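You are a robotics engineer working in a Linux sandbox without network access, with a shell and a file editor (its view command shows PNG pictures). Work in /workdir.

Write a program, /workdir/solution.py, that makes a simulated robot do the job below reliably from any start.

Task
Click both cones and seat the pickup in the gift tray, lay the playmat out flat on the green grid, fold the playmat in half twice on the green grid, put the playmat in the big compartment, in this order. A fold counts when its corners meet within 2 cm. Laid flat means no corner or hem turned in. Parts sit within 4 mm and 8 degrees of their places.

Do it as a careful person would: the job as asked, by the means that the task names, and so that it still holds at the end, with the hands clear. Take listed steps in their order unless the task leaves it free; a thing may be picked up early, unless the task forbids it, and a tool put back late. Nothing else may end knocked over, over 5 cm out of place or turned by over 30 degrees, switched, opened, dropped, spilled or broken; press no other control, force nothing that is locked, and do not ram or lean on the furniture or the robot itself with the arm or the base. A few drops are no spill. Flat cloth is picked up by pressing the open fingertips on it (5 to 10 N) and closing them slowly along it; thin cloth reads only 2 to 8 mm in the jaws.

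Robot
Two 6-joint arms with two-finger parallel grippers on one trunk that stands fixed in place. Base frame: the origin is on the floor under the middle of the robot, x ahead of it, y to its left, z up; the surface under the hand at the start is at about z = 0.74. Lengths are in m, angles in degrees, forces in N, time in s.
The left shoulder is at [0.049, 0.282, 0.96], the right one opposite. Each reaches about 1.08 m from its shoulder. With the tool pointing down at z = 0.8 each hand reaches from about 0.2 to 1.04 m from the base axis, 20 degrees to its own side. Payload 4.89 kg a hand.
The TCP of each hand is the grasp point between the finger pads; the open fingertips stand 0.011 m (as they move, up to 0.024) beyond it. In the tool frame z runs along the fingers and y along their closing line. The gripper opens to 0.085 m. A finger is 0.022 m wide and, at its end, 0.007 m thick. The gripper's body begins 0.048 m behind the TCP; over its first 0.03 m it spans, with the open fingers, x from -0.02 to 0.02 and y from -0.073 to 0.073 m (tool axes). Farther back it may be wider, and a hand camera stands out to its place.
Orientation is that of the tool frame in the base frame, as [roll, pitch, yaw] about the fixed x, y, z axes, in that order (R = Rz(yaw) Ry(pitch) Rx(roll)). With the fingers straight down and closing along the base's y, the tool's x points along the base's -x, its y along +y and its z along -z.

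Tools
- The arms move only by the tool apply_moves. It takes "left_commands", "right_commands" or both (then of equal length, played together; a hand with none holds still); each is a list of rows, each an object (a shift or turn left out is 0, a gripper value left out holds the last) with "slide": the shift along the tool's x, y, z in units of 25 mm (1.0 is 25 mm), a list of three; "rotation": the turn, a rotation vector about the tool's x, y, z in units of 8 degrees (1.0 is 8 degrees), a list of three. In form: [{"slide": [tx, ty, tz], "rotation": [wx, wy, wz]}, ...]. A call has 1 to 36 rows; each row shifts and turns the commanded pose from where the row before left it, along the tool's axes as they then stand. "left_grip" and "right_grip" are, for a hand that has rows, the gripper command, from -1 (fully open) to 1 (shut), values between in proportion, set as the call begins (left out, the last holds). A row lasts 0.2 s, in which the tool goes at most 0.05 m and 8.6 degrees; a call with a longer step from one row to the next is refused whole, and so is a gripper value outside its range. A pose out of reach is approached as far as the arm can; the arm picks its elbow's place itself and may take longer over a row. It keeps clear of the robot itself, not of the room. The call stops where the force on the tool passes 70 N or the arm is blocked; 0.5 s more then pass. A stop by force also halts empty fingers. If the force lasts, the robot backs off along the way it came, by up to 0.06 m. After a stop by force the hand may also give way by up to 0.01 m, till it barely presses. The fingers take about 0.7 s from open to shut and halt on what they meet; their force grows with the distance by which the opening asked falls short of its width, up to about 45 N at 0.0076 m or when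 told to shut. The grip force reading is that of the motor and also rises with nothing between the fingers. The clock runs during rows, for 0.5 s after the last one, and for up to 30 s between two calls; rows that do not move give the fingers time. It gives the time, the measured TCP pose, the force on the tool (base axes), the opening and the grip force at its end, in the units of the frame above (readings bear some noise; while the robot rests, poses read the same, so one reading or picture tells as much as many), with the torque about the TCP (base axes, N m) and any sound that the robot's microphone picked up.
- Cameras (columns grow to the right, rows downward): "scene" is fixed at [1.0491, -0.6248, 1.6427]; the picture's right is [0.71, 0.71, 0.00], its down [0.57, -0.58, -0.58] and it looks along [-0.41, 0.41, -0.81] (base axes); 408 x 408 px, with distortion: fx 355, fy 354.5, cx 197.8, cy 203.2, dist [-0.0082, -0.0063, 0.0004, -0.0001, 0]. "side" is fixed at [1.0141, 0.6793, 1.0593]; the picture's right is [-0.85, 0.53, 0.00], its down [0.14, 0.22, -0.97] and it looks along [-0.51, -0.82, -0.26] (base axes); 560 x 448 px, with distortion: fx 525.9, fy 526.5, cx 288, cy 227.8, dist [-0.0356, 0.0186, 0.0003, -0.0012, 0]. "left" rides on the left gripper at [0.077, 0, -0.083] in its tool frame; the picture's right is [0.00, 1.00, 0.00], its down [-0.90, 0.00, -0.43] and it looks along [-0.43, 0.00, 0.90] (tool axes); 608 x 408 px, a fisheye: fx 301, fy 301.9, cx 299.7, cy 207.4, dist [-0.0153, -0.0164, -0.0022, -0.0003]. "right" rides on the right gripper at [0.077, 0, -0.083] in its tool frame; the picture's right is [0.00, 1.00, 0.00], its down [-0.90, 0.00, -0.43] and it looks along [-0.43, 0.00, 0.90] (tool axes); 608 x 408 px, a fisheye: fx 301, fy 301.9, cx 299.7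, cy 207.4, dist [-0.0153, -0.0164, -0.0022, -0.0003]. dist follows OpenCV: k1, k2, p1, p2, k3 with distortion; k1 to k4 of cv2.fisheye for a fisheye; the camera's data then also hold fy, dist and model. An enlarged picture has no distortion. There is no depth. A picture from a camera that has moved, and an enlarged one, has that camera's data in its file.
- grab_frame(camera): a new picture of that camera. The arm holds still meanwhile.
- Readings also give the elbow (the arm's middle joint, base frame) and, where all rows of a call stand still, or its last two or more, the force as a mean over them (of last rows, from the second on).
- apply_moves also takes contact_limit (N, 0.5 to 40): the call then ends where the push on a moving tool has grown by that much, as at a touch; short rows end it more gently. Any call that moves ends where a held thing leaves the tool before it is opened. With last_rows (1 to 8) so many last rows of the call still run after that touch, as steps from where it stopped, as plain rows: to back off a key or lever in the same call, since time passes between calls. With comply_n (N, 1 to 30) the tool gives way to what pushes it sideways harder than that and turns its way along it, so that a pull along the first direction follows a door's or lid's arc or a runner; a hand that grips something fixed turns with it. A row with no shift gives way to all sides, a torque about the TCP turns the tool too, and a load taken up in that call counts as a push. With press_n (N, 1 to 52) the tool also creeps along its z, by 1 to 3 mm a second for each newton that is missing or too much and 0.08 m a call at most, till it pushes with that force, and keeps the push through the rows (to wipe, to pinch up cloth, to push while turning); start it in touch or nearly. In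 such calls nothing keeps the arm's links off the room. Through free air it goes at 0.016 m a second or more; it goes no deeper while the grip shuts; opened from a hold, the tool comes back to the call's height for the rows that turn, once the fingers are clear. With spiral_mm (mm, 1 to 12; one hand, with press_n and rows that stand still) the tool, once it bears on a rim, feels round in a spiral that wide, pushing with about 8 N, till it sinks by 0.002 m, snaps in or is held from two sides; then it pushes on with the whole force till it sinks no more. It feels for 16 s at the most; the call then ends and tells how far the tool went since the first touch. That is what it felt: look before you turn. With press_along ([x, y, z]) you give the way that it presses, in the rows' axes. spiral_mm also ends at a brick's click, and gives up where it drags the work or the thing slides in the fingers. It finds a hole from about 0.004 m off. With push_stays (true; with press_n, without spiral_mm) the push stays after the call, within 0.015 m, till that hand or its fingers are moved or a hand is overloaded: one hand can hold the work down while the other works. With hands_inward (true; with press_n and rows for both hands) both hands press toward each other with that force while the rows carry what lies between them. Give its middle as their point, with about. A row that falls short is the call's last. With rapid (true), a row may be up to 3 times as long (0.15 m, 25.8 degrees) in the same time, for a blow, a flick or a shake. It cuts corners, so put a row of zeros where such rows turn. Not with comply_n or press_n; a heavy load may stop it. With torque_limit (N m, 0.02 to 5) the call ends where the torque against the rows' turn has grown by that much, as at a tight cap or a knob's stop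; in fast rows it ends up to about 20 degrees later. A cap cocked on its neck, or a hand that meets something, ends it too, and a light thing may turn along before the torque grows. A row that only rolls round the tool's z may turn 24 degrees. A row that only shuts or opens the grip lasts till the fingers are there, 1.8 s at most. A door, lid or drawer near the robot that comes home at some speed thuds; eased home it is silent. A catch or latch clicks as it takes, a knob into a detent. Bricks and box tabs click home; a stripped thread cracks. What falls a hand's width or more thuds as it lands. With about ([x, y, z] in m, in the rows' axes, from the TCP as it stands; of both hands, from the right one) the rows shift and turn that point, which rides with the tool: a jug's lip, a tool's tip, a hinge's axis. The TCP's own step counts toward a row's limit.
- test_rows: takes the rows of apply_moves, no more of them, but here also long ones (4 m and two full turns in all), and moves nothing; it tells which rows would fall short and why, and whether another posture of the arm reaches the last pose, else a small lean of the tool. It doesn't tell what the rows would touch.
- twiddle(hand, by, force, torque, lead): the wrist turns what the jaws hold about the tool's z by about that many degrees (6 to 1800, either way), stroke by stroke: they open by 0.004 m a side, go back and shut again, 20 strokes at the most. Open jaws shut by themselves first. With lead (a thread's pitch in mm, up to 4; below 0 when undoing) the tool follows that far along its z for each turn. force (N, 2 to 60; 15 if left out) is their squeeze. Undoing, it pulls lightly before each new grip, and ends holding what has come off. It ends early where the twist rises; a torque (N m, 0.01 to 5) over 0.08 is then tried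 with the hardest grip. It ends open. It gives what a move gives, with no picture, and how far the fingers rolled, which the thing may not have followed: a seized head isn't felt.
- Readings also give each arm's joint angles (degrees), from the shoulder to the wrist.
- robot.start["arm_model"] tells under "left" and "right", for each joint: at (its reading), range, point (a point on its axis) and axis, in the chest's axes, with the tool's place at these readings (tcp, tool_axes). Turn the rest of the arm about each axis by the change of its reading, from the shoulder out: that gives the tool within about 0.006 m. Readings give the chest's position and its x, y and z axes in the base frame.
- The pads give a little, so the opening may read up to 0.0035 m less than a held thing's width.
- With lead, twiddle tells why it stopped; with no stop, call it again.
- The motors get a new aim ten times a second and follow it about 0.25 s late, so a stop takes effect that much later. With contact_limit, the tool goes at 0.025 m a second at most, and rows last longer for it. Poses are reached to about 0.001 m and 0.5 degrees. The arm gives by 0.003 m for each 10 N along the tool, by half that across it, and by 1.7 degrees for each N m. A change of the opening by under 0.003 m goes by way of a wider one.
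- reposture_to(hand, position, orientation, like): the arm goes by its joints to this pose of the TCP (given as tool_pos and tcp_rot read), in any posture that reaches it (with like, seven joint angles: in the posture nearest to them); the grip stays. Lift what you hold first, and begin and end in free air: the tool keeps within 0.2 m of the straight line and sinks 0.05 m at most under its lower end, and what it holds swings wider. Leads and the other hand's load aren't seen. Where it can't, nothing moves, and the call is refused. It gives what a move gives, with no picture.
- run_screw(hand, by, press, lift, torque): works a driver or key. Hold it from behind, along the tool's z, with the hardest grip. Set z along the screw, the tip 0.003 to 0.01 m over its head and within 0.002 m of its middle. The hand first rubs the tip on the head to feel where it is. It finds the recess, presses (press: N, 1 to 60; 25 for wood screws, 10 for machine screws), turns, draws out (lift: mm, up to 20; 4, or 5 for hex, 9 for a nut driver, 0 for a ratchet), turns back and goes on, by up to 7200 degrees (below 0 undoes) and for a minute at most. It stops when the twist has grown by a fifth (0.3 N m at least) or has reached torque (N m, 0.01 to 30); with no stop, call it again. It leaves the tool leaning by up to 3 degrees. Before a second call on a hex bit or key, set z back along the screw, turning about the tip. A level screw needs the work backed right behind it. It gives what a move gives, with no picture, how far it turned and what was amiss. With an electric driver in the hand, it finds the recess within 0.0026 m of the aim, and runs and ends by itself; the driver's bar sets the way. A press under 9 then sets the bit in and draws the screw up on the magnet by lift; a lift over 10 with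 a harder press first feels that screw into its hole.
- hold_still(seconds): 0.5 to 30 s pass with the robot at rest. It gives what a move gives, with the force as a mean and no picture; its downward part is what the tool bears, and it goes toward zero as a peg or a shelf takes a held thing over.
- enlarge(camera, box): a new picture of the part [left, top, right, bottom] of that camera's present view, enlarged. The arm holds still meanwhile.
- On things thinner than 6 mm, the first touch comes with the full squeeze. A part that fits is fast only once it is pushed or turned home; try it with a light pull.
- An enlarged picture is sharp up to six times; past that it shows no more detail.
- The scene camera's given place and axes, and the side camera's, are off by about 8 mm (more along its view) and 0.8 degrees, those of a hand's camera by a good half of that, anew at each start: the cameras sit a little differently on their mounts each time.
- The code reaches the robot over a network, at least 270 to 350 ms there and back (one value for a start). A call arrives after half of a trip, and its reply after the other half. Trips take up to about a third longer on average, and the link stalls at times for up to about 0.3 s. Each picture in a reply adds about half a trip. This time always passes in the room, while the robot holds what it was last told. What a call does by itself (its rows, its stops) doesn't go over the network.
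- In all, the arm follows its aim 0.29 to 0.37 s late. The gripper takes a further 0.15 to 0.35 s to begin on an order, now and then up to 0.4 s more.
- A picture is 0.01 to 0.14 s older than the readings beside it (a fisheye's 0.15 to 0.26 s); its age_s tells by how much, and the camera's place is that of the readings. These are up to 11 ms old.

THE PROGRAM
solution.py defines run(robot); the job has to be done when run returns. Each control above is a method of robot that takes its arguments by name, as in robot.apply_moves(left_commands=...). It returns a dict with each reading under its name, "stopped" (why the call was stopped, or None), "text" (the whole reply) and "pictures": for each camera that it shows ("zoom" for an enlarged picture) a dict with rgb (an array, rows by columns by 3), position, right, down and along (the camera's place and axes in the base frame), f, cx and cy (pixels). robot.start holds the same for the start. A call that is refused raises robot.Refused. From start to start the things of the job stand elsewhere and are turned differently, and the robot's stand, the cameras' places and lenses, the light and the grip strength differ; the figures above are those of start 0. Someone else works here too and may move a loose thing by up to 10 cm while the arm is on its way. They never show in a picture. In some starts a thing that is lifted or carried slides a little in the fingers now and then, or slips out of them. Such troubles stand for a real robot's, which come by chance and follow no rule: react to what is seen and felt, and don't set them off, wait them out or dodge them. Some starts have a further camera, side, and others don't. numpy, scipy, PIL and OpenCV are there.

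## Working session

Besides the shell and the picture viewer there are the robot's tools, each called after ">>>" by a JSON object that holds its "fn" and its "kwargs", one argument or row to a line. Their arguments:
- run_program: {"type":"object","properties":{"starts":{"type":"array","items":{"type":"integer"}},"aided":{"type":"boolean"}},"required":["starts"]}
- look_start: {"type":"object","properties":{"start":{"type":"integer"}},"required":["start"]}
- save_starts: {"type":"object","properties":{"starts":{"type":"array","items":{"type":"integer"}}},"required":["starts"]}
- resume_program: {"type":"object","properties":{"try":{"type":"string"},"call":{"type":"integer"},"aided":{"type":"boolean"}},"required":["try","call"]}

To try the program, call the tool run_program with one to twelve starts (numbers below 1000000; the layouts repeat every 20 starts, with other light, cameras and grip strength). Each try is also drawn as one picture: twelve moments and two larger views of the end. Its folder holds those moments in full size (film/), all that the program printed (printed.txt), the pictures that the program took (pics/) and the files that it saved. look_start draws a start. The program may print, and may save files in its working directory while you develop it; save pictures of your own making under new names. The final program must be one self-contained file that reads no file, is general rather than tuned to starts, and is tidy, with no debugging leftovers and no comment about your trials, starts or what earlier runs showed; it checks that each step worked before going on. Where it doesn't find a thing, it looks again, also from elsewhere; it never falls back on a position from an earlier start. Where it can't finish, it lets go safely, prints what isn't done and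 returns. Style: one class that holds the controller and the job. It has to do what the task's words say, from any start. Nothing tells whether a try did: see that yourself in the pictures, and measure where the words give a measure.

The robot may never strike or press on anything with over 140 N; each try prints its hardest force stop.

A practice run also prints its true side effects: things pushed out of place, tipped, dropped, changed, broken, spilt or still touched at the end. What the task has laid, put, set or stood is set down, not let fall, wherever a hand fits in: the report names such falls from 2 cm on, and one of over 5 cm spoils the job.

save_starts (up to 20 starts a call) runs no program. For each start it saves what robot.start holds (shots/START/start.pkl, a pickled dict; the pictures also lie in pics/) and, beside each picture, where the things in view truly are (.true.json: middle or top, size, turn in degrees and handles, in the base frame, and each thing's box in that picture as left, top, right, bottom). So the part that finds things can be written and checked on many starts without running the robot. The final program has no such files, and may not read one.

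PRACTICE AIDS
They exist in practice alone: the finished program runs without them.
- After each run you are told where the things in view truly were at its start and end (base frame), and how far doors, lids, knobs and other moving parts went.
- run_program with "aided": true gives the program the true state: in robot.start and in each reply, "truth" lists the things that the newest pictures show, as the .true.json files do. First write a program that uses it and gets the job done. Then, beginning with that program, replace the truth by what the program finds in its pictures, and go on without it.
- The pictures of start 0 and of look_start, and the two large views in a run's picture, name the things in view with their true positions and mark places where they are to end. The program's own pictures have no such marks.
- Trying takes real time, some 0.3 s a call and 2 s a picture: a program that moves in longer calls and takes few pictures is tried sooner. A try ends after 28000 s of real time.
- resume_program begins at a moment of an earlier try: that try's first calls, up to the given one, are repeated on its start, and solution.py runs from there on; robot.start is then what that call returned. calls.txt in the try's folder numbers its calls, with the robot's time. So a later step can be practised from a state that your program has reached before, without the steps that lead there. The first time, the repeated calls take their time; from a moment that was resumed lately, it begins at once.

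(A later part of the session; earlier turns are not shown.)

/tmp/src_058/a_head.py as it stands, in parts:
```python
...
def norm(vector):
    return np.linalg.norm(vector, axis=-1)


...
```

>>> {"fn": "run_program", "kwargs": {
  "starts": [224,225,226,227,228,229,230,231,232,233,234,235]
}}

```text
start 224: the program ran to its end; ended at 557 s after 283 calls; force stops 0; side effects: none; picture: runs/058_start224/film.png
truly, at the start (base frame, m): gift tray middle [0.599, -0.481, 0.76], turned -149.0 degrees; mini pickup middle [0.625, 0.15, 0.753], turned -100.0 degrees; traffic cone middle [0.472, 0.492, 0.76], turned 62.0 degrees; traffic cone middle [0.623, 0.017, 0.76], turned -91.0 degrees; playmat middle [0.78, 0.327, 0.76], its own corners [[0.709, 0.421, 0.745], [0.726, 0.243, 0.746], [0.852, 0.232, 0.778], [0.84, 0.421, 0.745]], 29% lying open; green grid top [0.6, 0.01, 0.74], turned 90.0 degrees; big compartment top [0.619, -0.514, 0.744], turned -149.0 degrees; toy tray middle [0.507, 0.379, 0.746], turned -70.0 degrees; mat tray middle [0.779, 0.33, 0.757], turned -90.0 degrees; red plug middle [0.545, 0.582, 0.746], turned 0.0 degrees; yellow plug middle [0.445, 0.577, 0.746], turned 0.0 degrees
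truly, at the end (base frame, m): gift tray middle [0.599, -0.482, 0.76], turned -149.0 degrees; mini pickup middle [0.539, -0.385, 0.775], turned -149.0 degrees; traffic cone middle [0.473, -0.425, 0.79], turned 137.0 degrees; traffic cone middle [0.607, -0.344, 0.79], turned -91.0 degrees; playmat middle [0.618, -0.52, 0.749], its own corners [[0.508, -0.491, 0.746], [0.513, -0.497, 0.745], [0.516, -0.484, 0.75], [0.51, -0.491, 0.748]], 28% lying open; green grid top [0.6, 0.01, 0.74], turned 90.0 degrees; big compartment top [0.618, -0.515, 0.744], turned -149.0 degrees; yellow plug middle [0.445, 0.577, 0.746], turned 0.0 degrees; black plug middle [0.495, 0.625, 0.746], turned 0.0 degrees; red plug middle [0.545, 0.582, 0.746], turned 0.0 degrees; toy tray middle [0.507, 0.379, 0.746], turned -70.0 degrees; green plug middle [0.595, 0.607, 0.746], turned 0.0 degrees; supply switch middle [0.741, 0.67, 0.815], turned to -12.0 degrees (shut -12.0, open 12.0)
truly, parts that move: supply switch turns from -12 (shut) to 12 (open) degrees: -12 at the start, -12 to -12 on the way, -12 at the end
The gift set is packed.

start 225: the program ran to its end; ended at 812 s after 358 calls; force stops 1, the hardest at 79 N; side effects: none; picture: runs/058_start225/film.png
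truly, at the start (base frame, m): gift tray middle [0.533, -0.251, 0.76], turned 43.0 degrees; mini pickup middle [0.515, 0.097, 0.753], turned 82.0 degrees; traffic cone middle [0.506, 0.02, 0.76], turned 158.0 degrees; traffic cone middle [0.511, 0.424, 0.764], turned -141.0 degrees; playmat middle [0.743, 0.285, 0.76], its own corners [[0.74, 0.403, 0.745], [0.651, 0.248, 0.746], [0.747, 0.166, 0.778], [0.846, 0.327, 0.745]], 29% lying open; green grid top [0.55, 0.01, 0.74], turned 90.0 degrees; big compartment top [0.507, -0.223, 0.744], turned 43.0 degrees; toy tray middle [0.496, 0.355, 0.746], turned -84.0 degrees; red plug middle [0.495, 0.582, 0.746], turned 0.0 degrees; green plug middle [0.545, 0.607, 0.746], turned 0.0 degrees; mat tray middle [0.744, 0.288, 0.757], turned -125.0 degrees; supply switch middle [0.691, 0.67, 0.815], turned to -12.0 degrees (shut -12.0, open 12.0); yellow plug middle [0.395, 0.577, 0.746], turned 0.0 degrees; black plug middle [0.445, 0.625, 0.746], turned 0.0 degrees
truly, at the end (base frame, m): gift tray middle [0.535, -0.251, 0.76], turned 42.0 degrees; mini pickup middle [0.612, -0.335, 0.775], turned 42.0 degrees; traffic cone middle [0.67, -0.284, 0.79], turned 148.0 degrees; traffic cone middle [0.553, -0.388, 0.79], turned 141.0 degrees; playmat middle [0.506, -0.012, 0.751], its own corners [[0.62, -0.16, 0.741], [0.639, 0.117, 0.745], [0.36, 0.145, 0.741], [0.413, -0.15, 0.741]], 66% lying open; green grid top [0.55, 0.01, 0.74], turned 90.0 degrees; big compartment top [0.51, -0.223, 0.744], turned 42.0 degrees; yellow plug middle [0.395, 0.577, 0.746], turned 0.0 degrees; red plug middle [0.495, 0.582, 0.746], turned 0.0 degrees; black plug middle [0.445, 0.625, 0.746], turned 0.0 degrees; toy tray middle [0.494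, 0.358, 0.746], turned -85.0 degrees; green plug middle [0.545, 0.607, 0.746], turned 0.0 degrees; supply switch middle [0.691, 0.67, 0.815], turned to -12.0 degrees (shut -12.0, open 12.0)
truly, parts that move: supply switch turns from -12 (shut) to 12 (open) degrees: -12 at the start, -12 to -12 on the way, -12 at the end
Not done: folding and stowing the playmat, the last check of the parts (the playmat could not be laid flat).

start 226: the program ran to its end; ended at 464 s after 236 calls; force stops 0; side effects: none; picture: runs/058_start226/film.png
truly, at the start (base frame, m): gift tray middle [0.682, -0.251, 0.76], turned -31.0 degrees; mini pickup middle [0.471, 0.204, 0.753], turned -97.0 degrees; traffic cone middle [0.629, -0.016, 0.76], turned -57.0 degrees; traffic cone middle [0.513, 0.023, 0.76], turned 76.0 degrees; playmat middle [0.857, 0.272, 0.76], its own corners [[0.796, 0.373, 0.745], [0.795, 0.194, 0.746], [0.919, 0.17, 0.778], [0.926, 0.36, 0.745]], 29% lying open; green grid top [0.65, -0.04, 0.74], turned 90.0 degrees; big compartment top [0.702, -0.218, 0.744], turned -31.0 degrees; toy tray middle [0.601, 0.331, 0.746], turned -78.0 degrees; yellow plug middle [0.495, 0.527, 0.746], turned 0.0 degrees; red plug middle [0.595, 0.532, 0.746], turned 0.0 degrees; mat tray middle [0.856, 0.275, 0.757], turned -96.0 degrees; green plug middle [0.645, 0.557, 0.746], turned 0.0 degrees; black plug middle [0.545, 0.575, 0.746], turned 0.0 degrees
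truly, at the end (base frame, m): gift tray middle [0.681, -0.253, 0.76], turned -31.0 degrees; mini pickup middle [0.624, -0.351, 0.775], turned -31.0 degrees; traffic cone middle [0.555, -0.311, 0.79], turned -58.0 degrees; traffic cone middle [0.689, -0.391, 0.79], turned 76.0 degrees; playmat middle [0.696, -0.22, 0.749], its own corners [[0.671, -0.108, 0.746], [0.676, -0.117, 0.745], [0.672, -0.112, 0.75], [0.671, -0.112, 0.748]], 27% lying open; green grid top [0.65, -0.04, 0.74], turned 90.0 degrees; big compartment top [0.701, -0.22, 0.744], turned -31.0 degrees; yellow plug middle [0.495, 0.527, 0.746], turned 0.0 degrees; black plug middle [0.545, 0.575, 0.746], turned 0.0 degrees; red plug middle [0.595, 0.532, 0.746], turned 0.0 degrees; green plug middle [0.645, 0.557, 0.746], turned 0.0 degrees; toy tray middle [0.601, 0.331, 0.746], turned -78.0 degrees; supply switch middle [0.791, 0.62, 0.815], turned to -12.0 degrees (shut -12.0, open 12.0)
truly, parts that move: supply switch turns from -12 (shut) to 12 (open) degrees: -12 at the start, -12 to -12 on the way, -12 at the end
The gift set is packed.

start 227: the program ran to its end; ended at 515 s after 245 calls; force stops 0; side effects: none; picture: runs/058_start227/film.png
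truly, at the start (base frame, m): gift tray middle [0.651, -0.385, 0.76], turned 20.0 degrees; mini pickup middle [0.582, -0.022, 0.753], turned -90.0 degrees; traffic cone middle [0.669, -0.146, 0.76], turned -173.0 degrees; traffic cone middle [0.611, -0.144, 0.76], turned -142.0 degrees; playmat middle [0.863, 0.142, 0.76], its own corners [[0.829, 0.255, 0.745], [0.784, 0.082, 0.746], [0.898, 0.028, 0.778], [0.952, 0.21, 0.745]], 29% lying open; green grid top [0.65, -0.14, 0.74], turned 90.0 degrees; big compartment top [0.638, -0.349, 0.744], turned 20.0 degrees; toy tray middle [0.64, 0.241, 0.746], turned -86.0 degrees; mat tray middle [0.863, 0.145, 0.757], turned -110.0 degrees; yellow plug middle [0.495, 0.428, 0.746], turned 0.0 degrees; red plug middle [0.595, 0.433, 0.746], turned 0.0 degrees; green plug middle [0.645, 0.458, 0.746], turned 0.0 degrees; black plug middle [0.545, 0.475, 0.746], turned 0.0 degrees
truly, at the end (base frame, m): gift tray middle [0.653, -0.388, 0.76], turned 21.0 degrees; mini pickup middle [0.696, -0.493, 0.775], turned 22.0 degrees; traffic cone middle [0.622, -0.522, 0.79], turned -170.0 degrees; traffic cone middle [0.767, -0.466, 0.79], turned -140.0 degrees; playmat middle [0.637, -0.356, 0.748], its own corners [[0.534, -0.312, 0.746], [0.543, -0.314, 0.745], [0.536, -0.309, 0.751], [0.533, -0.311, 0.748]], 28% lying open; green grid top [0.65, -0.14, 0.74], turned 90.0 degrees; big compartment top [0.639, -0.352, 0.744], turned 21.0 degrees; yellow plug middle [0.495, 0.428, 0.746], turned 0.0 degrees; black plug middle [0.545, 0.475, 0.746], turned 0.0 degrees; red plug middle [0.595, 0.433, 0.746], turned 0.0 degrees; green plug middle [0.645, 0.458, 0.746], turned 0.0 degrees; supply switch middle [0.79, 0.52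, 0.815], turned to -12.0 degrees (shut -12.0, open 12.0); toy tray middle [0.64, 0.241, 0.746], turned -86.0 degrees
truly, parts that move: supply switch turns from -12 (shut) to 12 (open) degrees: -12 at the start, -12 to -12 on the way, -12 at the end
The gift set is packed.

start 228: the program ran to its end; ended at 858 s after 397 calls; force stops 0; side effects: none; picture: runs/058_start228/film.png
truly, at the start (base frame, m): gift tray middle [0.597, -0.211, 0.76], turned -105.0 degrees; mini pickup middle [0.534, 0.012, 0.753], turned 41.0 degrees; traffic cone middle [0.488, 0.31, 0.76], turned -104.0 degrees; traffic cone middle [0.542, 0.101, 0.76], turned 13.0 degrees; playmat middle [0.82, 0.234, 0.76], its own corners [[0.737, 0.319, 0.745], [0.777, 0.144, 0.746], [0.903, 0.149, 0.778], [0.867, 0.335, 0.745]], 29% lying open; green grid top [0.6, -0.09, 0.74], turned 90.0 degrees; big compartment top [0.634, -0.221, 0.744], turned -105.0 degrees; toy tray middle [0.593, 0.247, 0.746], turned -90.0 degrees; red plug middle [0.545, 0.482, 0.746], turned 0.0 degrees; green plug middle [0.595, 0.507, 0.746], turned 0.0 degrees; yellow plug middle [0.445, 0.477, 0.746], turned 0.0 degrees; black plug middle [0.495, 0.525, 0.746], turned 0.0 degrees; mat tray middle [0.818, 0.237, 0.757], turned -83.0 degrees; supply switch middle [0.741, 0.57, 0.815], turned to -12.0 degrees (shut -12.0, open 12.0)
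truly, at the end (base frame, m): gift tray middle [0.598, -0.214, 0.76], turned -105.0 degrees; mini pickup middle [0.489, -0.184, 0.775], turned -105.0 degrees; traffic cone middle [0.468, -0.26, 0.79], turned -104.0 degrees; traffic cone middle [0.508, -0.109, 0.79], turned 13.0 degrees; playmat middle [0.633, -0.22, 0.749], its own corners [[0.737, -0.172, 0.75], [0.731, -0.175, 0.745], [0.727, -0.173, 0.755], [0.729, -0.168, 0.752]], 27% lying open; green grid top [0.6, -0.09, 0.74], turned 90.0 degrees; big compartment top [0.635, -0.224, 0.744], turned -105.0 degrees; yellow plug middle [0.445, 0.477, 0.746], turned 0.0 degrees; black plug middle [0.495, 0.525, 0.746], turned 0.0 degrees; red plug middle [0.545, 0.482, 0.746], turned 0.0 degrees; green plug middle [0.595, 0.507, 0.746], turned 0.0 degrees; supply switch middle [0.741, 0.57, 0.815], turned to -12.0 degrees (shut -12.0, open 12.0); toy tray middle [0.593, 0.247, 0.746], turned -90.0 degrees
truly, parts that move: supply switch turns from -12 (shut) to 12 (open) degrees: -12 at the start, -12 to -12 on the way, -12 at the end
The gift set is packed.

start 229: the program ran to its end; ended at 496 s after 251 calls; force stops 0; side effects: none; picture: runs/058_start229/film.png
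truly, at the start (base frame, m): gift tray middle [0.599, -0.515, 0.76], turned -143.0 degrees; mini pickup middle [0.507, 0.151, 0.753], turned 2.0 degrees; traffic cone middle [0.423, -0.006, 0.76], turned -140.0 degrees; traffic cone middle [0.424, 0.362, 0.76], turned -148.0 degrees; playmat middle [0.782, 0.261, 0.76], its own corners [[0.674, 0.309, 0.745], [0.775, 0.162, 0.746], [0.89, 0.213, 0.778], [0.789, 0.372, 0.745]], 29% lying open; green grid top [0.55, -0.04, 0.74], turned 90.0 degrees; big compartment top [0.622, -0.546, 0.744], turned -143.0 degrees; toy tray middle [0.524, 0.281, 0.746], turned -99.0 degrees; mat tray middle [0.779, 0.263, 0.757], turned -61.0 degrees; red plug middle [0.495, 0.533, 0.746], turned 0.0 degrees; green plug middle [0.545, 0.558, 0.746], turned 0.0 degrees; supply switch middle [0.69, 0.62, 0.815], turned to -12.0 degrees (shut -12.0, open 12.0); yellow plug middle [0.395, 0.528, 0.746], turned 0.0 degrees
truly, at the end (base frame, m): gift tray middle [0.598, -0.514, 0.76], turned -143.0 degrees; mini pickup middle [0.529, -0.423, 0.775], turned -144.0 degrees; traffic cone middle [0.467, -0.469, 0.79], turned -139.0 degrees; traffic cone middle [0.592, -0.376, 0.79], turned -147.0 degrees; playmat middle [0.62, -0.546, 0.749], its own corners [[0.508, -0.528, 0.751], [0.514, -0.53, 0.745], [0.515, -0.523, 0.753], [0.512, -0.528, 0.752]], 27% lying open; green grid top [0.55, -0.04, 0.74], turned 90.0 degrees; big compartment top [0.621, -0.544, 0.744], turned -143.0 degrees; yellow plug middle [0.395, 0.528, 0.746], turned 0.0 degrees; black plug middle [0.445, 0.575, 0.746], turned 0.0 degrees; red plug middle [0.495, 0.533, 0.746], turned 0.0 degrees; green plug middle [0.545, 0.558, 0.746], turned 0.0 degrees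; supply switch middle [0.69, 0.62, 0.815], turned to -12.0 degrees (shut -12.0, open 12.0); toy tray middle [0.523, 0.276, 0.746], turned -99.0 degrees
truly, parts that move: supply switch turns from -12 (shut) to 12 (open) degrees: -12 at the start, -12 to -12 on the way, -12 at the end
The gift set is packed.

start 230: the program ran to its end; ended at 507 s after 254 calls; force stops 0; side effects: none; picture: runs/058_start230/film.png
truly, at the start (base frame, m): gift tray middle [0.651, -0.315, 0.76], turned -24.0 degrees; mini pickup middle [0.51, 0.494, 0.753], turned 16.0 degrees; traffic cone middle [0.51, 0.03, 0.76], turned 170.0 degrees; traffic cone middle [0.508, 0.176, 0.76], turned 120.0 degrees; playmat middle [0.864, 0.277, 0.76], its own corners [[0.769, 0.347, 0.745], [0.836, 0.182, 0.746], [0.96, 0.207, 0.778], [0.895, 0.384, 0.745]], 29% lying open; green grid top [0.65, 0.01, 0.74], turned 90.0 degrees; big compartment top [0.667, -0.28, 0.744], turned -24.0 degrees; toy tray middle [0.604, 0.322, 0.746], turned -70.0 degrees; mat tray middle [0.862, 0.279, 0.757], turned -73.0 degrees; red plug middle [0.595, 0.583, 0.746], turned 0.0 degrees
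truly, at the end (base frame, m): gift tray middle [0.649, -0.313, 0.76], turned -24.0 degrees; mini pickup middle [0.603, -0.418, 0.775], turned -25.0 degrees; traffic cone middle [0.673, -0.449, 0.79], turned 167.0 degrees; traffic cone middle [0.531, -0.384, 0.79], turned 118.0 degrees; playmat middle [0.659, -0.282, 0.749], its own corners [[0.62, -0.175, 0.747], [0.621, -0.182, 0.745], [0.623, -0.179, 0.75], [0.617, -0.178, 0.748]], 27% lying open; green grid top [0.65, 0.01, 0.74], turned 90.0 degrees; big compartment top [0.665, -0.278, 0.744], turned -24.0 degrees; yellow plug middle [0.495, 0.578, 0.746], turned 0.0 degrees; black plug middle [0.545, 0.625, 0.746], turned 0.0 degrees; red plug middle [0.595, 0.583, 0.746], turned 0.0 degrees; green plug middle [0.645, 0.608, 0.746], turned 0.0 degrees; toy tray middle [0.604, 0.322, 0.746], turned -70.0 degrees
truly, parts that move: supply switch turns from -12 (shut) to 12 (open) degrees: -12 at the start, -12 to -12 on the way, -12 at the end
The gift set is packed.

start 231: the program ran to its end; ended at 504 s after 236 calls; force stops 0; side effects: none; picture: runs/058_start231/film.png
truly, at the start (base frame, m): gift tray middle [0.643, -0.153, 0.76], turned 164.0 degrees; mini pickup middle [0.64, 0.133, 0.753], turned -47.0 degrees; traffic cone middle [0.708, 0.174, 0.76], turned 159.0 degrees; traffic cone middle [0.547, 0.268, 0.76], turned -67.0 degrees; playmat middle [0.921, 0.222, 0.76], its own corners [[0.885, 0.334, 0.745], [0.843, 0.161, 0.746], [0.957, 0.109, 0.778], [1.008, 0.291, 0.745]], 29% lying open; green grid top [0.7, -0.04, 0.74], turned 90.0 degrees; big compartment top [0.633, -0.19, 0.744], turned 164.0 degrees; toy tray middle [0.683, 0.326, 0.746],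 turned -85.0 degrees; red plug middle [0.645, 0.532, 0.746], turned 0.0 degrees; yellow plug middle [0.545, 0.527, 0.746], turned 0.0 degrees; green plug middle [0.695, 0.557, 0.746], turned 0.0 degrees; black plug middle [0.595, 0.575, 0.746], turned 0.0 degrees; supply switch middle [0.841, 0.62, 0.815], turned to -12.0 degrees (shut -12.0, open 12.0); mat tray middle [0.921, 0.225, 0.757], turned -109.0 degrees
truly, at the end (base frame, m): gift tray middle [0.645, -0.156, 0.76], turned 164.0 degrees; mini pickup middle [0.677, -0.047, 0.775], turned 164.0 degrees; traffic cone middle [0.752, -0.069, 0.79], turned 170.0 degrees; traffic cone middle [0.602, -0.025, 0.79], turned -69.0 degrees; playmat middle [0.628, -0.196, 0.749], its own corners [[0.578, -0.092, 0.746], [0.58, -0.098, 0.745], [0.584, -0.097, 0.752], [0.579, -0.097, 0.751]], 27% lying open; green grid top [0.7, -0.04, 0.74], turned 90.0 degrees; big compartment top [0.634, -0.193, 0.744], turned 164.0 degrees; yellow plug middle [0.545, 0.527, 0.746], turned 0.0 degrees; black plug middle [0.595, 0.575, 0.746], turned 0.0 degrees; red plug middle [0.645, 0.532, 0.746], turned 0.0 degrees; green plug middle [0.695, 0.557, 0.746], turned 0.0 degrees; toy tray middle [0.683, 0.326, 0.746], turned -85.0 degrees
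truly, parts that move: supply switch turns from -12 (shut) to 12 (open) degrees: -12 at the start, -12 to -12 on the way, -12 at the end
The gift set is packed.

start 232: the program ran to its end; ended at 543 s after 268 calls; force stops 0; side effects: none; picture: runs/058_start232/film.png
truly, at the start (base frame, m): gift tray middle [0.577, -0.056, 0.76], turned -171.0 degrees; mini pickup middle [0.403, 0.363, 0.753], turned 52.0 degrees; traffic cone middle [0.502, 0.209, 0.76], turned 74.0 degrees; traffic cone middle [0.377, 0.188, 0.76], turned 119.0 degrees; playmat middle [0.707, 0.317, 0.76], its own corners [[0.652, 0.422, 0.745], [0.64, 0.244, 0.746], [0.762, 0.212, 0.778], [0.781, 0.4, 0.745]], 29% lying open; green grid top [0.55, 0.01, 0.74], turned 90.0 degrees; big compartment top [0.584, -0.094, 0.744], turned -171.0 degrees; supply switch middle [0.691, 0.67, 0.815], turned to -12.0 degrees (shut -12.0, open 12.0); mat tray middle [0.706, 0.32, 0.757], turned -99.0 degrees; toy tray middle [0.522, 0.356, 0.746], turned -96.0 degrees; green plug middle [0.545, 0.607, 0.746], turned 0.0 degrees; red plug middle [0.495, 0.582, 0.746], turned 0.0 degrees; black plug middle [0.445, 0.625, 0.746], turned 0.0 degrees; yellow plug middle [0.395, 0.577, 0.746], turned 0.0 degrees
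truly, at the end (base frame, m): gift tray middle [0.577, -0.056, 0.76], turned -170.0 degrees; mini pickup middle [0.557, 0.055, 0.775], turned -170.0 degrees; traffic cone middle [0.633, 0.07, 0.79], turned 36.0 degrees; traffic cone middle [0.48, 0.043, 0.79], turned 119.0 degrees; playmat middle [0.581, -0.091, 0.748], its own corners [[0.488, -0.025, 0.746], [0.492, -0.031, 0.745], [0.498, -0.021, 0.75], [0.491, -0.026, 0.748]], 27% lying open; green grid top [0.55, 0.01, 0.74], turned 90.0 degrees; big compartment top [0.584, -0.094, 0.744], turned -170.0 degrees; yellow plug middle [0.395, 0.577, 0.746], turned 0.0 degrees; red plug middle [0.495, 0.582, 0.746], turned 0.0 degrees; black plug middle [0.445, 0.625, 0.746], turned 0.0 degrees; green plug middle [0.545, 0.607, 0.746], turned 0.0 degrees; toy tray middle [0.522, 0.356, 0.746], turned -96.0 degrees; supply switch middle [0.691, 0.67, 0.815], turned to -12.0 degrees (shut -12.0, open 12.0); mat tray middle [0.706, 0.32, 0.757], turned -99.0 degrees
truly, parts that move: supply switch turns from -12 (shut) to 12 (open) degrees: -12 at the start, -12 to -12 on the way, -12 at the end
The gift set is packed.

start 233: the program ran to its end; ended at 485 s after 237 calls; force stops 0; side effects: none; picture: runs/058_start233/film.png
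truly, at the start (base frame, m): gift tray middle [0.679, -0.476, 0.76], turned -108.0 degrees; mini pickup middle [0.532, 0.322, 0.753], turned -39.0 degrees; traffic cone middle [0.452, -0.113, 0.76], turned 28.0 degrees; traffic cone middle [0.642, -0.022, 0.76], turned 37.0 degrees; playmat middle [0.749, 0.145, 0.76], its own corners [[0.692, 0.249, 0.745], [0.683, 0.07, 0.746], [0.805, 0.041, 0.778], [0.822, 0.229, 0.745]], 28% lying open; green grid top [0.6, -0.14, 0.74], turned 90.0 degrees; big compartment top [0.715, -0.488, 0.744], turned -108.0 degrees; mat tray middle [0.748, 0.148, 0.757], turned -99.0 degrees; toy tray middle [0.544, 0.163, 0.746], turned -87.0 degrees; red plug middle [0.545, 0.433, 0.746], turned 0.0 degrees; green plug middle [0.595, 0.458, 0.746], turned 0.0 degrees; supply switch middle [0.74, 0.52, 0.815], turned to -12.0 degrees (shut -12.0, open 12.0); yellow plug middle [0.445, 0.428, 0.746], turned 0.0 degrees; black plug middle [0.495, 0.475, 0.746], turned 0.0 degrees
truly, at the end (base frame, m): gift tray middle [0.677, -0.478, 0.76], turned -107.0 degrees; mini pickup middle [0.567, -0.447, 0.775], turned -107.0 degrees; traffic cone middle [0.546, -0.52, 0.79], turned 29.0 degrees; traffic cone middle [0.59, -0.371, 0.79], turned 39.0 degrees; playmat middle [0.712, -0.487, 0.749], its own corners [[0.811, -0.428, 0.746], [0.807, -0.439, 0.745], [0.809, -0.436, 0.75], [0.811, -0.436, 0.748]], 27% lying open; green grid top [0.6, -0.14, 0.74], turned 90.0 degrees; big compartment top [0.714, -0.489, 0.744], turned -107.0 degrees; black plug middle [0.495, 0.475, 0.746], turned 0.0 degrees; yellow plug middle [0.445, 0.428, 0.746], turned 0.0 degrees; red plug middle [0.545, 0.433, 0.746], turned 0.0 degrees; green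 plug middle [0.595, 0.458, 0.746], turned 0.0 degrees; supply switch middle [0.74, 0.52, 0.815], turned to -12.0 degrees (shut -12.0, open 12.0)
truly, parts that move: supply switch turns from -12 (shut) to 12 (open) degrees: -12 at the start, -12 to -12 on the way, -12 at the end
The gift set is packed.

start 234: the program ran to its end; ended at 674 s after 325 calls; force stops 0; side effects: none; picture: runs/058_start234/film.png
truly, at the start (base frame, m): gift tray middle [0.649, -0.231, 0.76], turned 6.0 degrees; mini pickup middle [0.751, 0.162, 0.753], turned 120.0 degrees; traffic cone middle [0.601, 0.501, 0.76], turned 121.0 degrees; traffic cone middle [0.717, -0.009, 0.76], turned -129.0 degrees; playmat middle [0.915, 0.324, 0.76], its own corners [[0.826, 0.402, 0.745], [0.878, 0.231, 0.746], [1.004, 0.245, 0.778], [0.954, 0.428, 0.745]], 29% lying open; green grid top [0.7, 0.01, 0.74], turned 90.0 degrees; big compartment top [0.645, -0.193, 0.744], turned 6.0 degrees; toy tray middle [0.636, 0.254, 0.746], turned -79.0 degrees; yellow plug middle [0.545, 0.577, 0.746], turned 0.0 degrees; red plug middle [0.645, 0.582, 0.746], turned 0.0 degrees; black plug middle [0.595, 0.625, 0.746], turned 0.0 degrees; green plug middle [0.695, 0.607, 0.746], turned 0.0 degrees; mat tray middle [0.913, 0.327, 0.757], turned -79.0 degrees
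truly, at the end (base frame, m): gift tray middle [0.649, -0.224, 0.76], turned 7.0 degrees; mini pickup middle [0.666, -0.336, 0.775], turned 7.0 degrees; traffic cone middle [0.741, -0.327, 0.79], turned 123.0 degrees; traffic cone middle [0.587, -0.347, 0.79], turned -129.0 degrees; playmat middle [0.641, -0.187, 0.75], its own corners [[0.548, -0.116, 0.745], [0.553, -0.13, 0.745], [0.568, -0.111, 0.751], [0.562, -0.112, 0.75]], 26% lying open; green grid top [0.7, 0.01, 0.74], turned 90.0 degrees; big compartment top [0.644, -0.186, 0.744], turned 7.0 degrees; yellow plug middle [0.545, 0.577, 0.746], turned 0.0 degrees; black plug middle [0.595, 0.625, 0.746], turned 0.0 degrees; red plug middle [0.645, 0.582, 0.746], turned 0.0 degrees; green plug middle [0.695, 0.607, 0.746], turned 0.0 degrees; toy tray middle [0.636, 0.254, 0.746], turned -79.0 degrees
truly, parts that move: supply switch turns from -12 (shut) to 12 (open) degrees: -12 at the start, -12 to -12 on the way, -12 at the end
The gift set is packed.

start 235: the program ran to its end; ended at 612 s after 295 calls; force stops 0; side effects: none; picture: runs/058_start235/film.png
truly, at the start (base frame, m): gift tray middle [0.613, -0.143, 0.76], turned 7.0 degrees; mini pickup middle [0.613, 0.183, 0.753], turned -71.0 degrees; traffic cone middle [0.5, 0.448, 0.76], turned -36.0 degrees; traffic cone middle [0.489, 0.154, 0.76], turned 127.0 degrees; playmat middle [0.796, 0.361, 0.76], its own corners [[0.702, 0.432, 0.745], [0.767, 0.266, 0.746], [0.891, 0.289, 0.778], [0.828, 0.468, 0.745]], 29% lying open; green grid top [0.65, 0.06, 0.74], turned 90.0 degrees; big compartment top [0.609, -0.105, 0.744], turned 7.0 degrees; toy tray middle [0.61, 0.4, 0.746], turned -90.0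 degrees; yellow plug middle [0.495, 0.627, 0.746], turned 0.0 degrees; red plug middle [0.595, 0.632, 0.746], turned 0.0 degrees; black plug middle [0.545, 0.675, 0.746], turned 0.0 degrees; mat tray middle [0.794, 0.363, 0.757], turned -74.0 degrees
truly, at the end (base frame, m): gift tray middle [0.611, -0.137, 0.76], turned 6.0 degrees; mini pickup middle [0.622, -0.251, 0.775], turned 6.0 degrees; traffic cone middle [0.7, -0.242, 0.79], turned -49.0 degrees; traffic cone middle [0.545, -0.258, 0.79], turned 128.0 degrees; playmat middle [0.604, -0.097, 0.753], its own corners [[0.515, -0.032, 0.745], [0.521, -0.041, 0.745], [0.523, -0.029, 0.753], [0.517, -0.034, 0.751]], 24% lying open; green grid top [0.65, 0.06, 0.74], turned 90.0 degrees; big compartment top [0.607, -0.099, 0.744], turned 6.0 degrees; yellow plug middle [0.495, 0.627, 0.746], turned 0.0 degrees; black plug middle [0.545, 0.675, 0.746], turned 0.0 degrees; toy tray middle [0.61, 0.4, 0.746], turned -90.0 degrees; red plug middle [0.595, 0.632, 0.746], turned 0.0 degrees; green plug middle [0.645, 0.657, 0.746], turned 0.0 degrees
truly, parts that move: supply switch turns from -12 (shut) to 12 (open) degrees: -12 at the start, -12 to -12 on the way, -12 at the end
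The gift set is packed.
```

```bash
cd /workdir && python3 - <<'EOF'
import numpy as np, itertools
C={224:[[0.508,-0.491,0.746],[0.513,-0.497,0.745],[0.516,-0.484,0.75],[0.51,-0.491,0.748]],
226:[[0.671,-0.108,0.746],[0.676,-0.117,0.745],[0.672,-0.112,0.75],[0.671,-0.112,0.748]],
227:[[0.534,-0.312,0.746],[0.543,-0.314,0.745],[0.536,-0.309,0.751],[0.533,-0.311,0.748]],
228:[[0.737,-0.172,0.75],[0.731,-0.175,0.745],[0.727,-0.173,0.755],[0.729,-0.168,0.752]],
229:[[0.508,-0.528,0.751],[0.514,-0.53,0.745],[0.515,-0.523,0.753],[0.512,-0.528,0.752]],
230:[[0.62,-0.175,0.747],[0.621,-0.182,0.745],[0.623,-0.179,0.75],[0.617,-0.178,0.748]],
231:[[0.578,-0.092,0.746],[0.58,-0.098,0.745],[0.584,-0.097,0.752],[0.579,-0.097,0.751]],
232:[[0.488,-0.025,0.746],[0.492,-0.031,0.745],[0.498,-0.021,0.75],[0.491,-0.026,0.748]],
233:[[0.811,-0.428,0.746],[0.807,-0.439,0.745],[0.809,-0.436,0.75],[0.811,-0.436,0.748]],
234:[[0.548,-0.116,0.745],[0.553,-0.13,0.745],[0.568,-0.111,0.751],[0.562,-0.112,0.75]],
235:[[0.515,-0.032,0.745],[0.521,-0.041,0.745],[0.523,-0.029,0.753],[0.517,-0.034,0.751]]}
for s,c in C.items():
    c=np.array(c); print(s, round(1000*max(np.linalg.norm(a-b) for a,b in itertools.combinations(c,2)),1))
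# parts: tray x,y,yaw ; pickup x,y,yaw ; cones
P={224:((0.599,-0.482,-149),(0.539,-0.385,-149),(0.473,-0.425),(0.607,-0.344)),
225:((0.535,-0.251,42),(0.612,-0.335,42),(0.67,-0.284),(0.553,-0.388)),
226:((0.681,-0.253,-31),(0.624,-0.351,-31),(0.555,-0.311),(0.689,-0.391)),
227:((0.653,-0.388,21),(0.696,-0.493,22),(0.622,-0.522),(0.767,-0.466)),
228:((0.598,-0.214,-105),(0.489,-0.184,-105),(0.468,-0.26),(0.508,-0.109)),
229:((0.598,-0.514,-143),(0.529,-0.423,-144),(0.467,-0.469),(0.592,-0.376)),
230:((0.649,-0.313,-24),(0.603,-0.418,-25),(0.673,-0.449),(0.531,-0.384)),
231:((0.645,-0.156,164),(0.677,-0.047,164),(0.752,-0.069),(0.602,-0.025)),
232:((0.577,-0.056,-170),(0.557,0.055,-170),(0.633,0.07),(0.48,0.043)),
233:((0.677,-0.478,-107),(0.567,-0.447,-107),(0.546,-0.52),(0.59,-0.371)),
234:((0.649,-0.224,7),(0.666,-0.336,7),(0.741,-0.327),(0.587,-0.347)),
235:((0.611,-0.137,6),(0.622,-0.251,6),(0.7,-0.242),(0.545,-0.258))}
for s,(t,p,a,b) in P.items():
    c,n=np.cos(np.radians(t[2])),np.sin(np.radians(t[2]))
    loc=lambda q:np.array([[c,n],[-n,c]])@(np.array(q[:2])-t[:2])
    e=[np.linalg.norm(loc(p)-(0,-0.1135))]+[np.linalg.norm(np.abs(loc(q))-(0.0778,0.1135)) for q in (a,b)]
    print(s,(np.array(e)*1000).round(1),p[2]-t[2])
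EOF
ls runs/058_start225/pics | wc -l; ls runs/058_start225/pics | head -8; head -5 runs/058_start225/calls.txt | cut -c1-250; grep -n -i "stop" runs/058_start225/calls.txt | tail -12 | cut -c1-250
```

```text
224 14.2
226 10.3
227 10.9
228 11.2
229 10.7
230 7.3
231 9.8
232 12.7
233 11.7
234 24.9
235 14.6
224 [1.6 0.9 0.7] 0
225 [1.1 1.4 0.6] 0
226 [1.6 1.2 0.7] 0
227 [2.5 1.  0.7] 1
228 [0.9 0.3 0.7] 0
229 [0.8 1.3 0.6] -1
230 [1.3 1.1 1.3] -1
231 [0.7 1.1 0.7] 0
232 [0.8 1.2 1. ] 0
233 [2.6 0.8 1.3] 0
234 [3.2 1.  1.6] 0
235 [1.4 0.3 0.5] 0
152
000_left.json
000_left.png
000_right.json
000_right.png
000_scene.json
000_scene.png
000_side.json
000_side.png
1 3.4 s apply_moves
2 3.8 s grab_frame
3 4.4 s grab_frame
4 8.1 s apply_moves
5 8.4 s grab_frame
```

View /workdir/runs/058_start225/film.png

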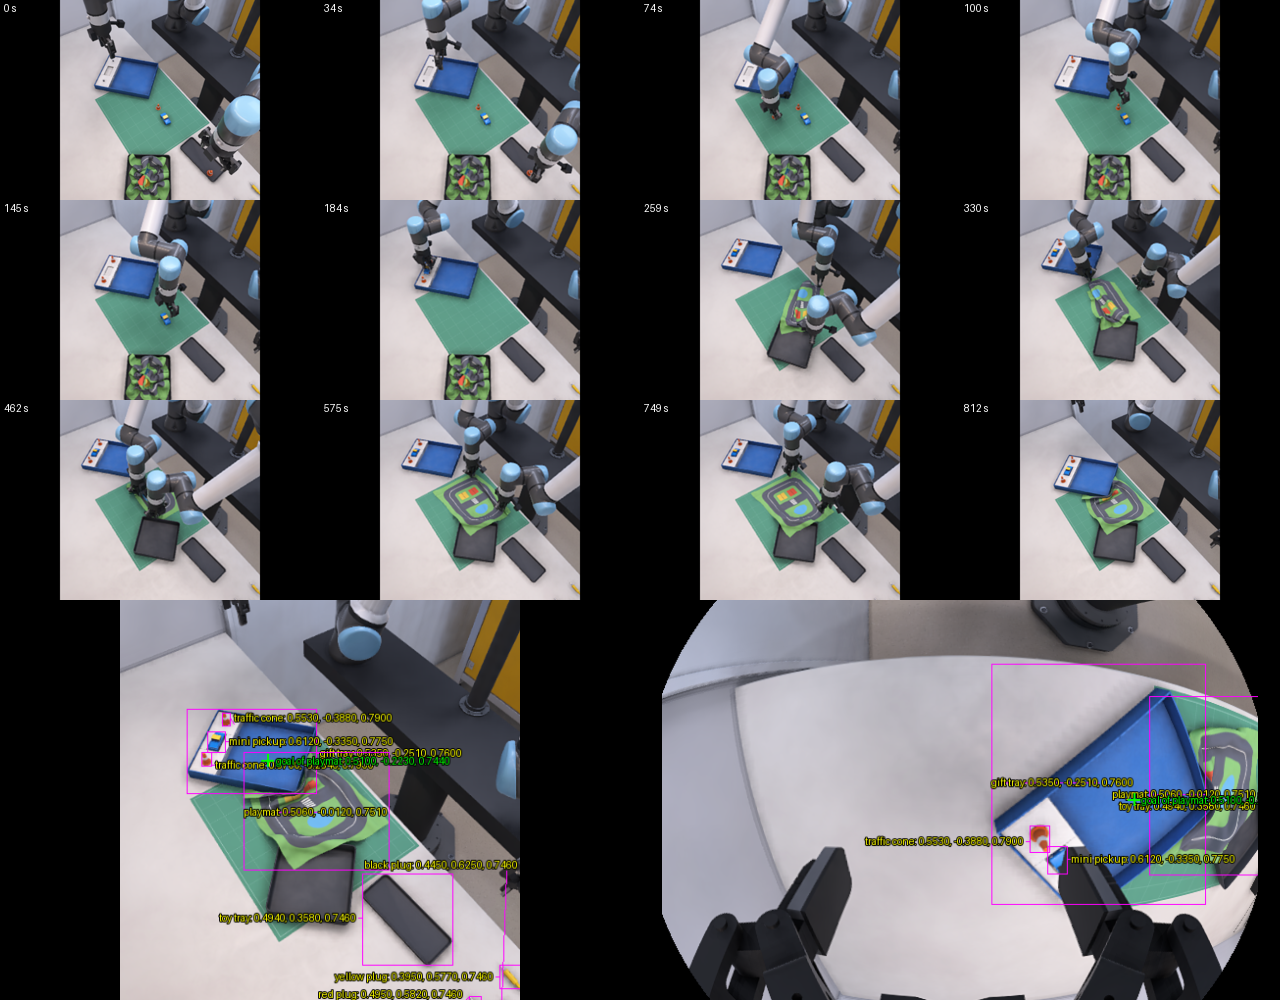

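```bash
cd /workdir && cp solution.py dev/solution_058.txt; ls runs/058_start225/pics | grep png | tr '\n' ' '; awk '$2>185 && $2<300' runs/058_start225/calls.txt | tr '\n' ';' | cut -c1-3000; echo; cat runs/058_start225/pics/$(ls runs/058_start225/pics | grep json | sed -n 30p) | cut -c1-700
```

```text
000_left.png 000_right.png 000_scene.png 000_side.png 002_left.png 003_right.png 006_left.png 007_right.png 009_left.png 010_right.png 013_zoom.png 015_zoom.png 018_zoom.png 021_zoom.png 028_zoom.png 039_zoom.png 045_zoom.png 048_zoom.png 050_zoom.png 058_zoom.png 059_zoom.png 061_zoom.png 064_zoom.png 067_zoom.png 069_zoom.png 076_zoom.png 078_zoom.png 081_zoom.png 088_zoom.png 089_zoom.png 092_zoom.png 094_zoom.png 100_zoom.png 103_zoom.png 105_zoom.png 112_zoom.png 114_zoom.png 123_zoom.png 124_zoom.png 134_left.png 135_right.png 137_left.png 138_right.png 141_left.png 151_left.png 152_right.png 162_left.png 163_right.png 176_left.png 177_right.png 186_left.png 187_right.png 196_left.png 197_right.png 217_left.png 218_right.png 227_left.png 228_right.png 237_left.png 238_right.png 256_left.png 257_right.png 277_left.png 278_right.png 297_left.png 298_right.png 318_left.png 319_right.png 338_left.png 339_right.png 358_left.png 359_right.png 378_left.png 379_right.png 398_left.png 400_right.png 95 186.2 s apply_moves;96 187.9 s apply_moves;97 189.5 s apply_moves;98 191.6 s apply_moves;99 191.9 s enlarge;100 192.4 s enlarge;101 197.7 s apply_moves;102 200.7 s apply_moves;103 202.5 s apply_moves;104 205.7 s apply_moves;105 207.4 s apply_moves;106 209.1 s apply_moves;107 212.7 s apply_moves;108 213.0 s grab_frame;109 213.6 s grab_frame;110 216.2 s apply_moves;111 216.5 s grab_frame;112 217.0 s grab_frame;113 220.4 s apply_moves;114 220.7 s grab_frame;115 224.5 s apply_moves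;116 226.2 s apply_moves;117 232.2 s apply_moves;118 237.9 s apply_moves;119 240.2 s apply_moves;120 241.9 s apply_moves;121 244.9 s apply_moves;122 245.3 s grab_frame;123 245.8 s grab_frame;124 246.9 s test_rows;125 251.7 s apply_moves;126 253.3 s apply_moves;127 254.8 s apply_moves;128 259.2 s apply_moves;129 260.5 s apply_moves;130 262.2 s hold_still;131 265.6 s apply_moves;132 266.1 s grab_frame;133 266.6 s grab_frame;134 272.0 s apply_moves;135 274.6 s apply_moves;136 276.0 s apply_moves;137 277.9 s apply_moves;138 279.5 s hold_still;139 285.7 s apply_moves;140 288.0 s apply_moves;141 289.9 s apply_moves;142 291.5 s apply_moves;143 294.6 s apply_moves;144 295.0 s grab_frame;145 295.5 s grab_frame;146 296.5 s test_rows;

{"position": [0.594, -0.3058, 0.9736], "right": [-0.3424, 0.9395, -0.0025], "down": [0.8487, 0.3104, 0.4282], "along": [0.4031, 0.1445, -0.9036], "f": 930.1, "cx": 309.9, "cy": 393.5, "age_s": 0.231}
```

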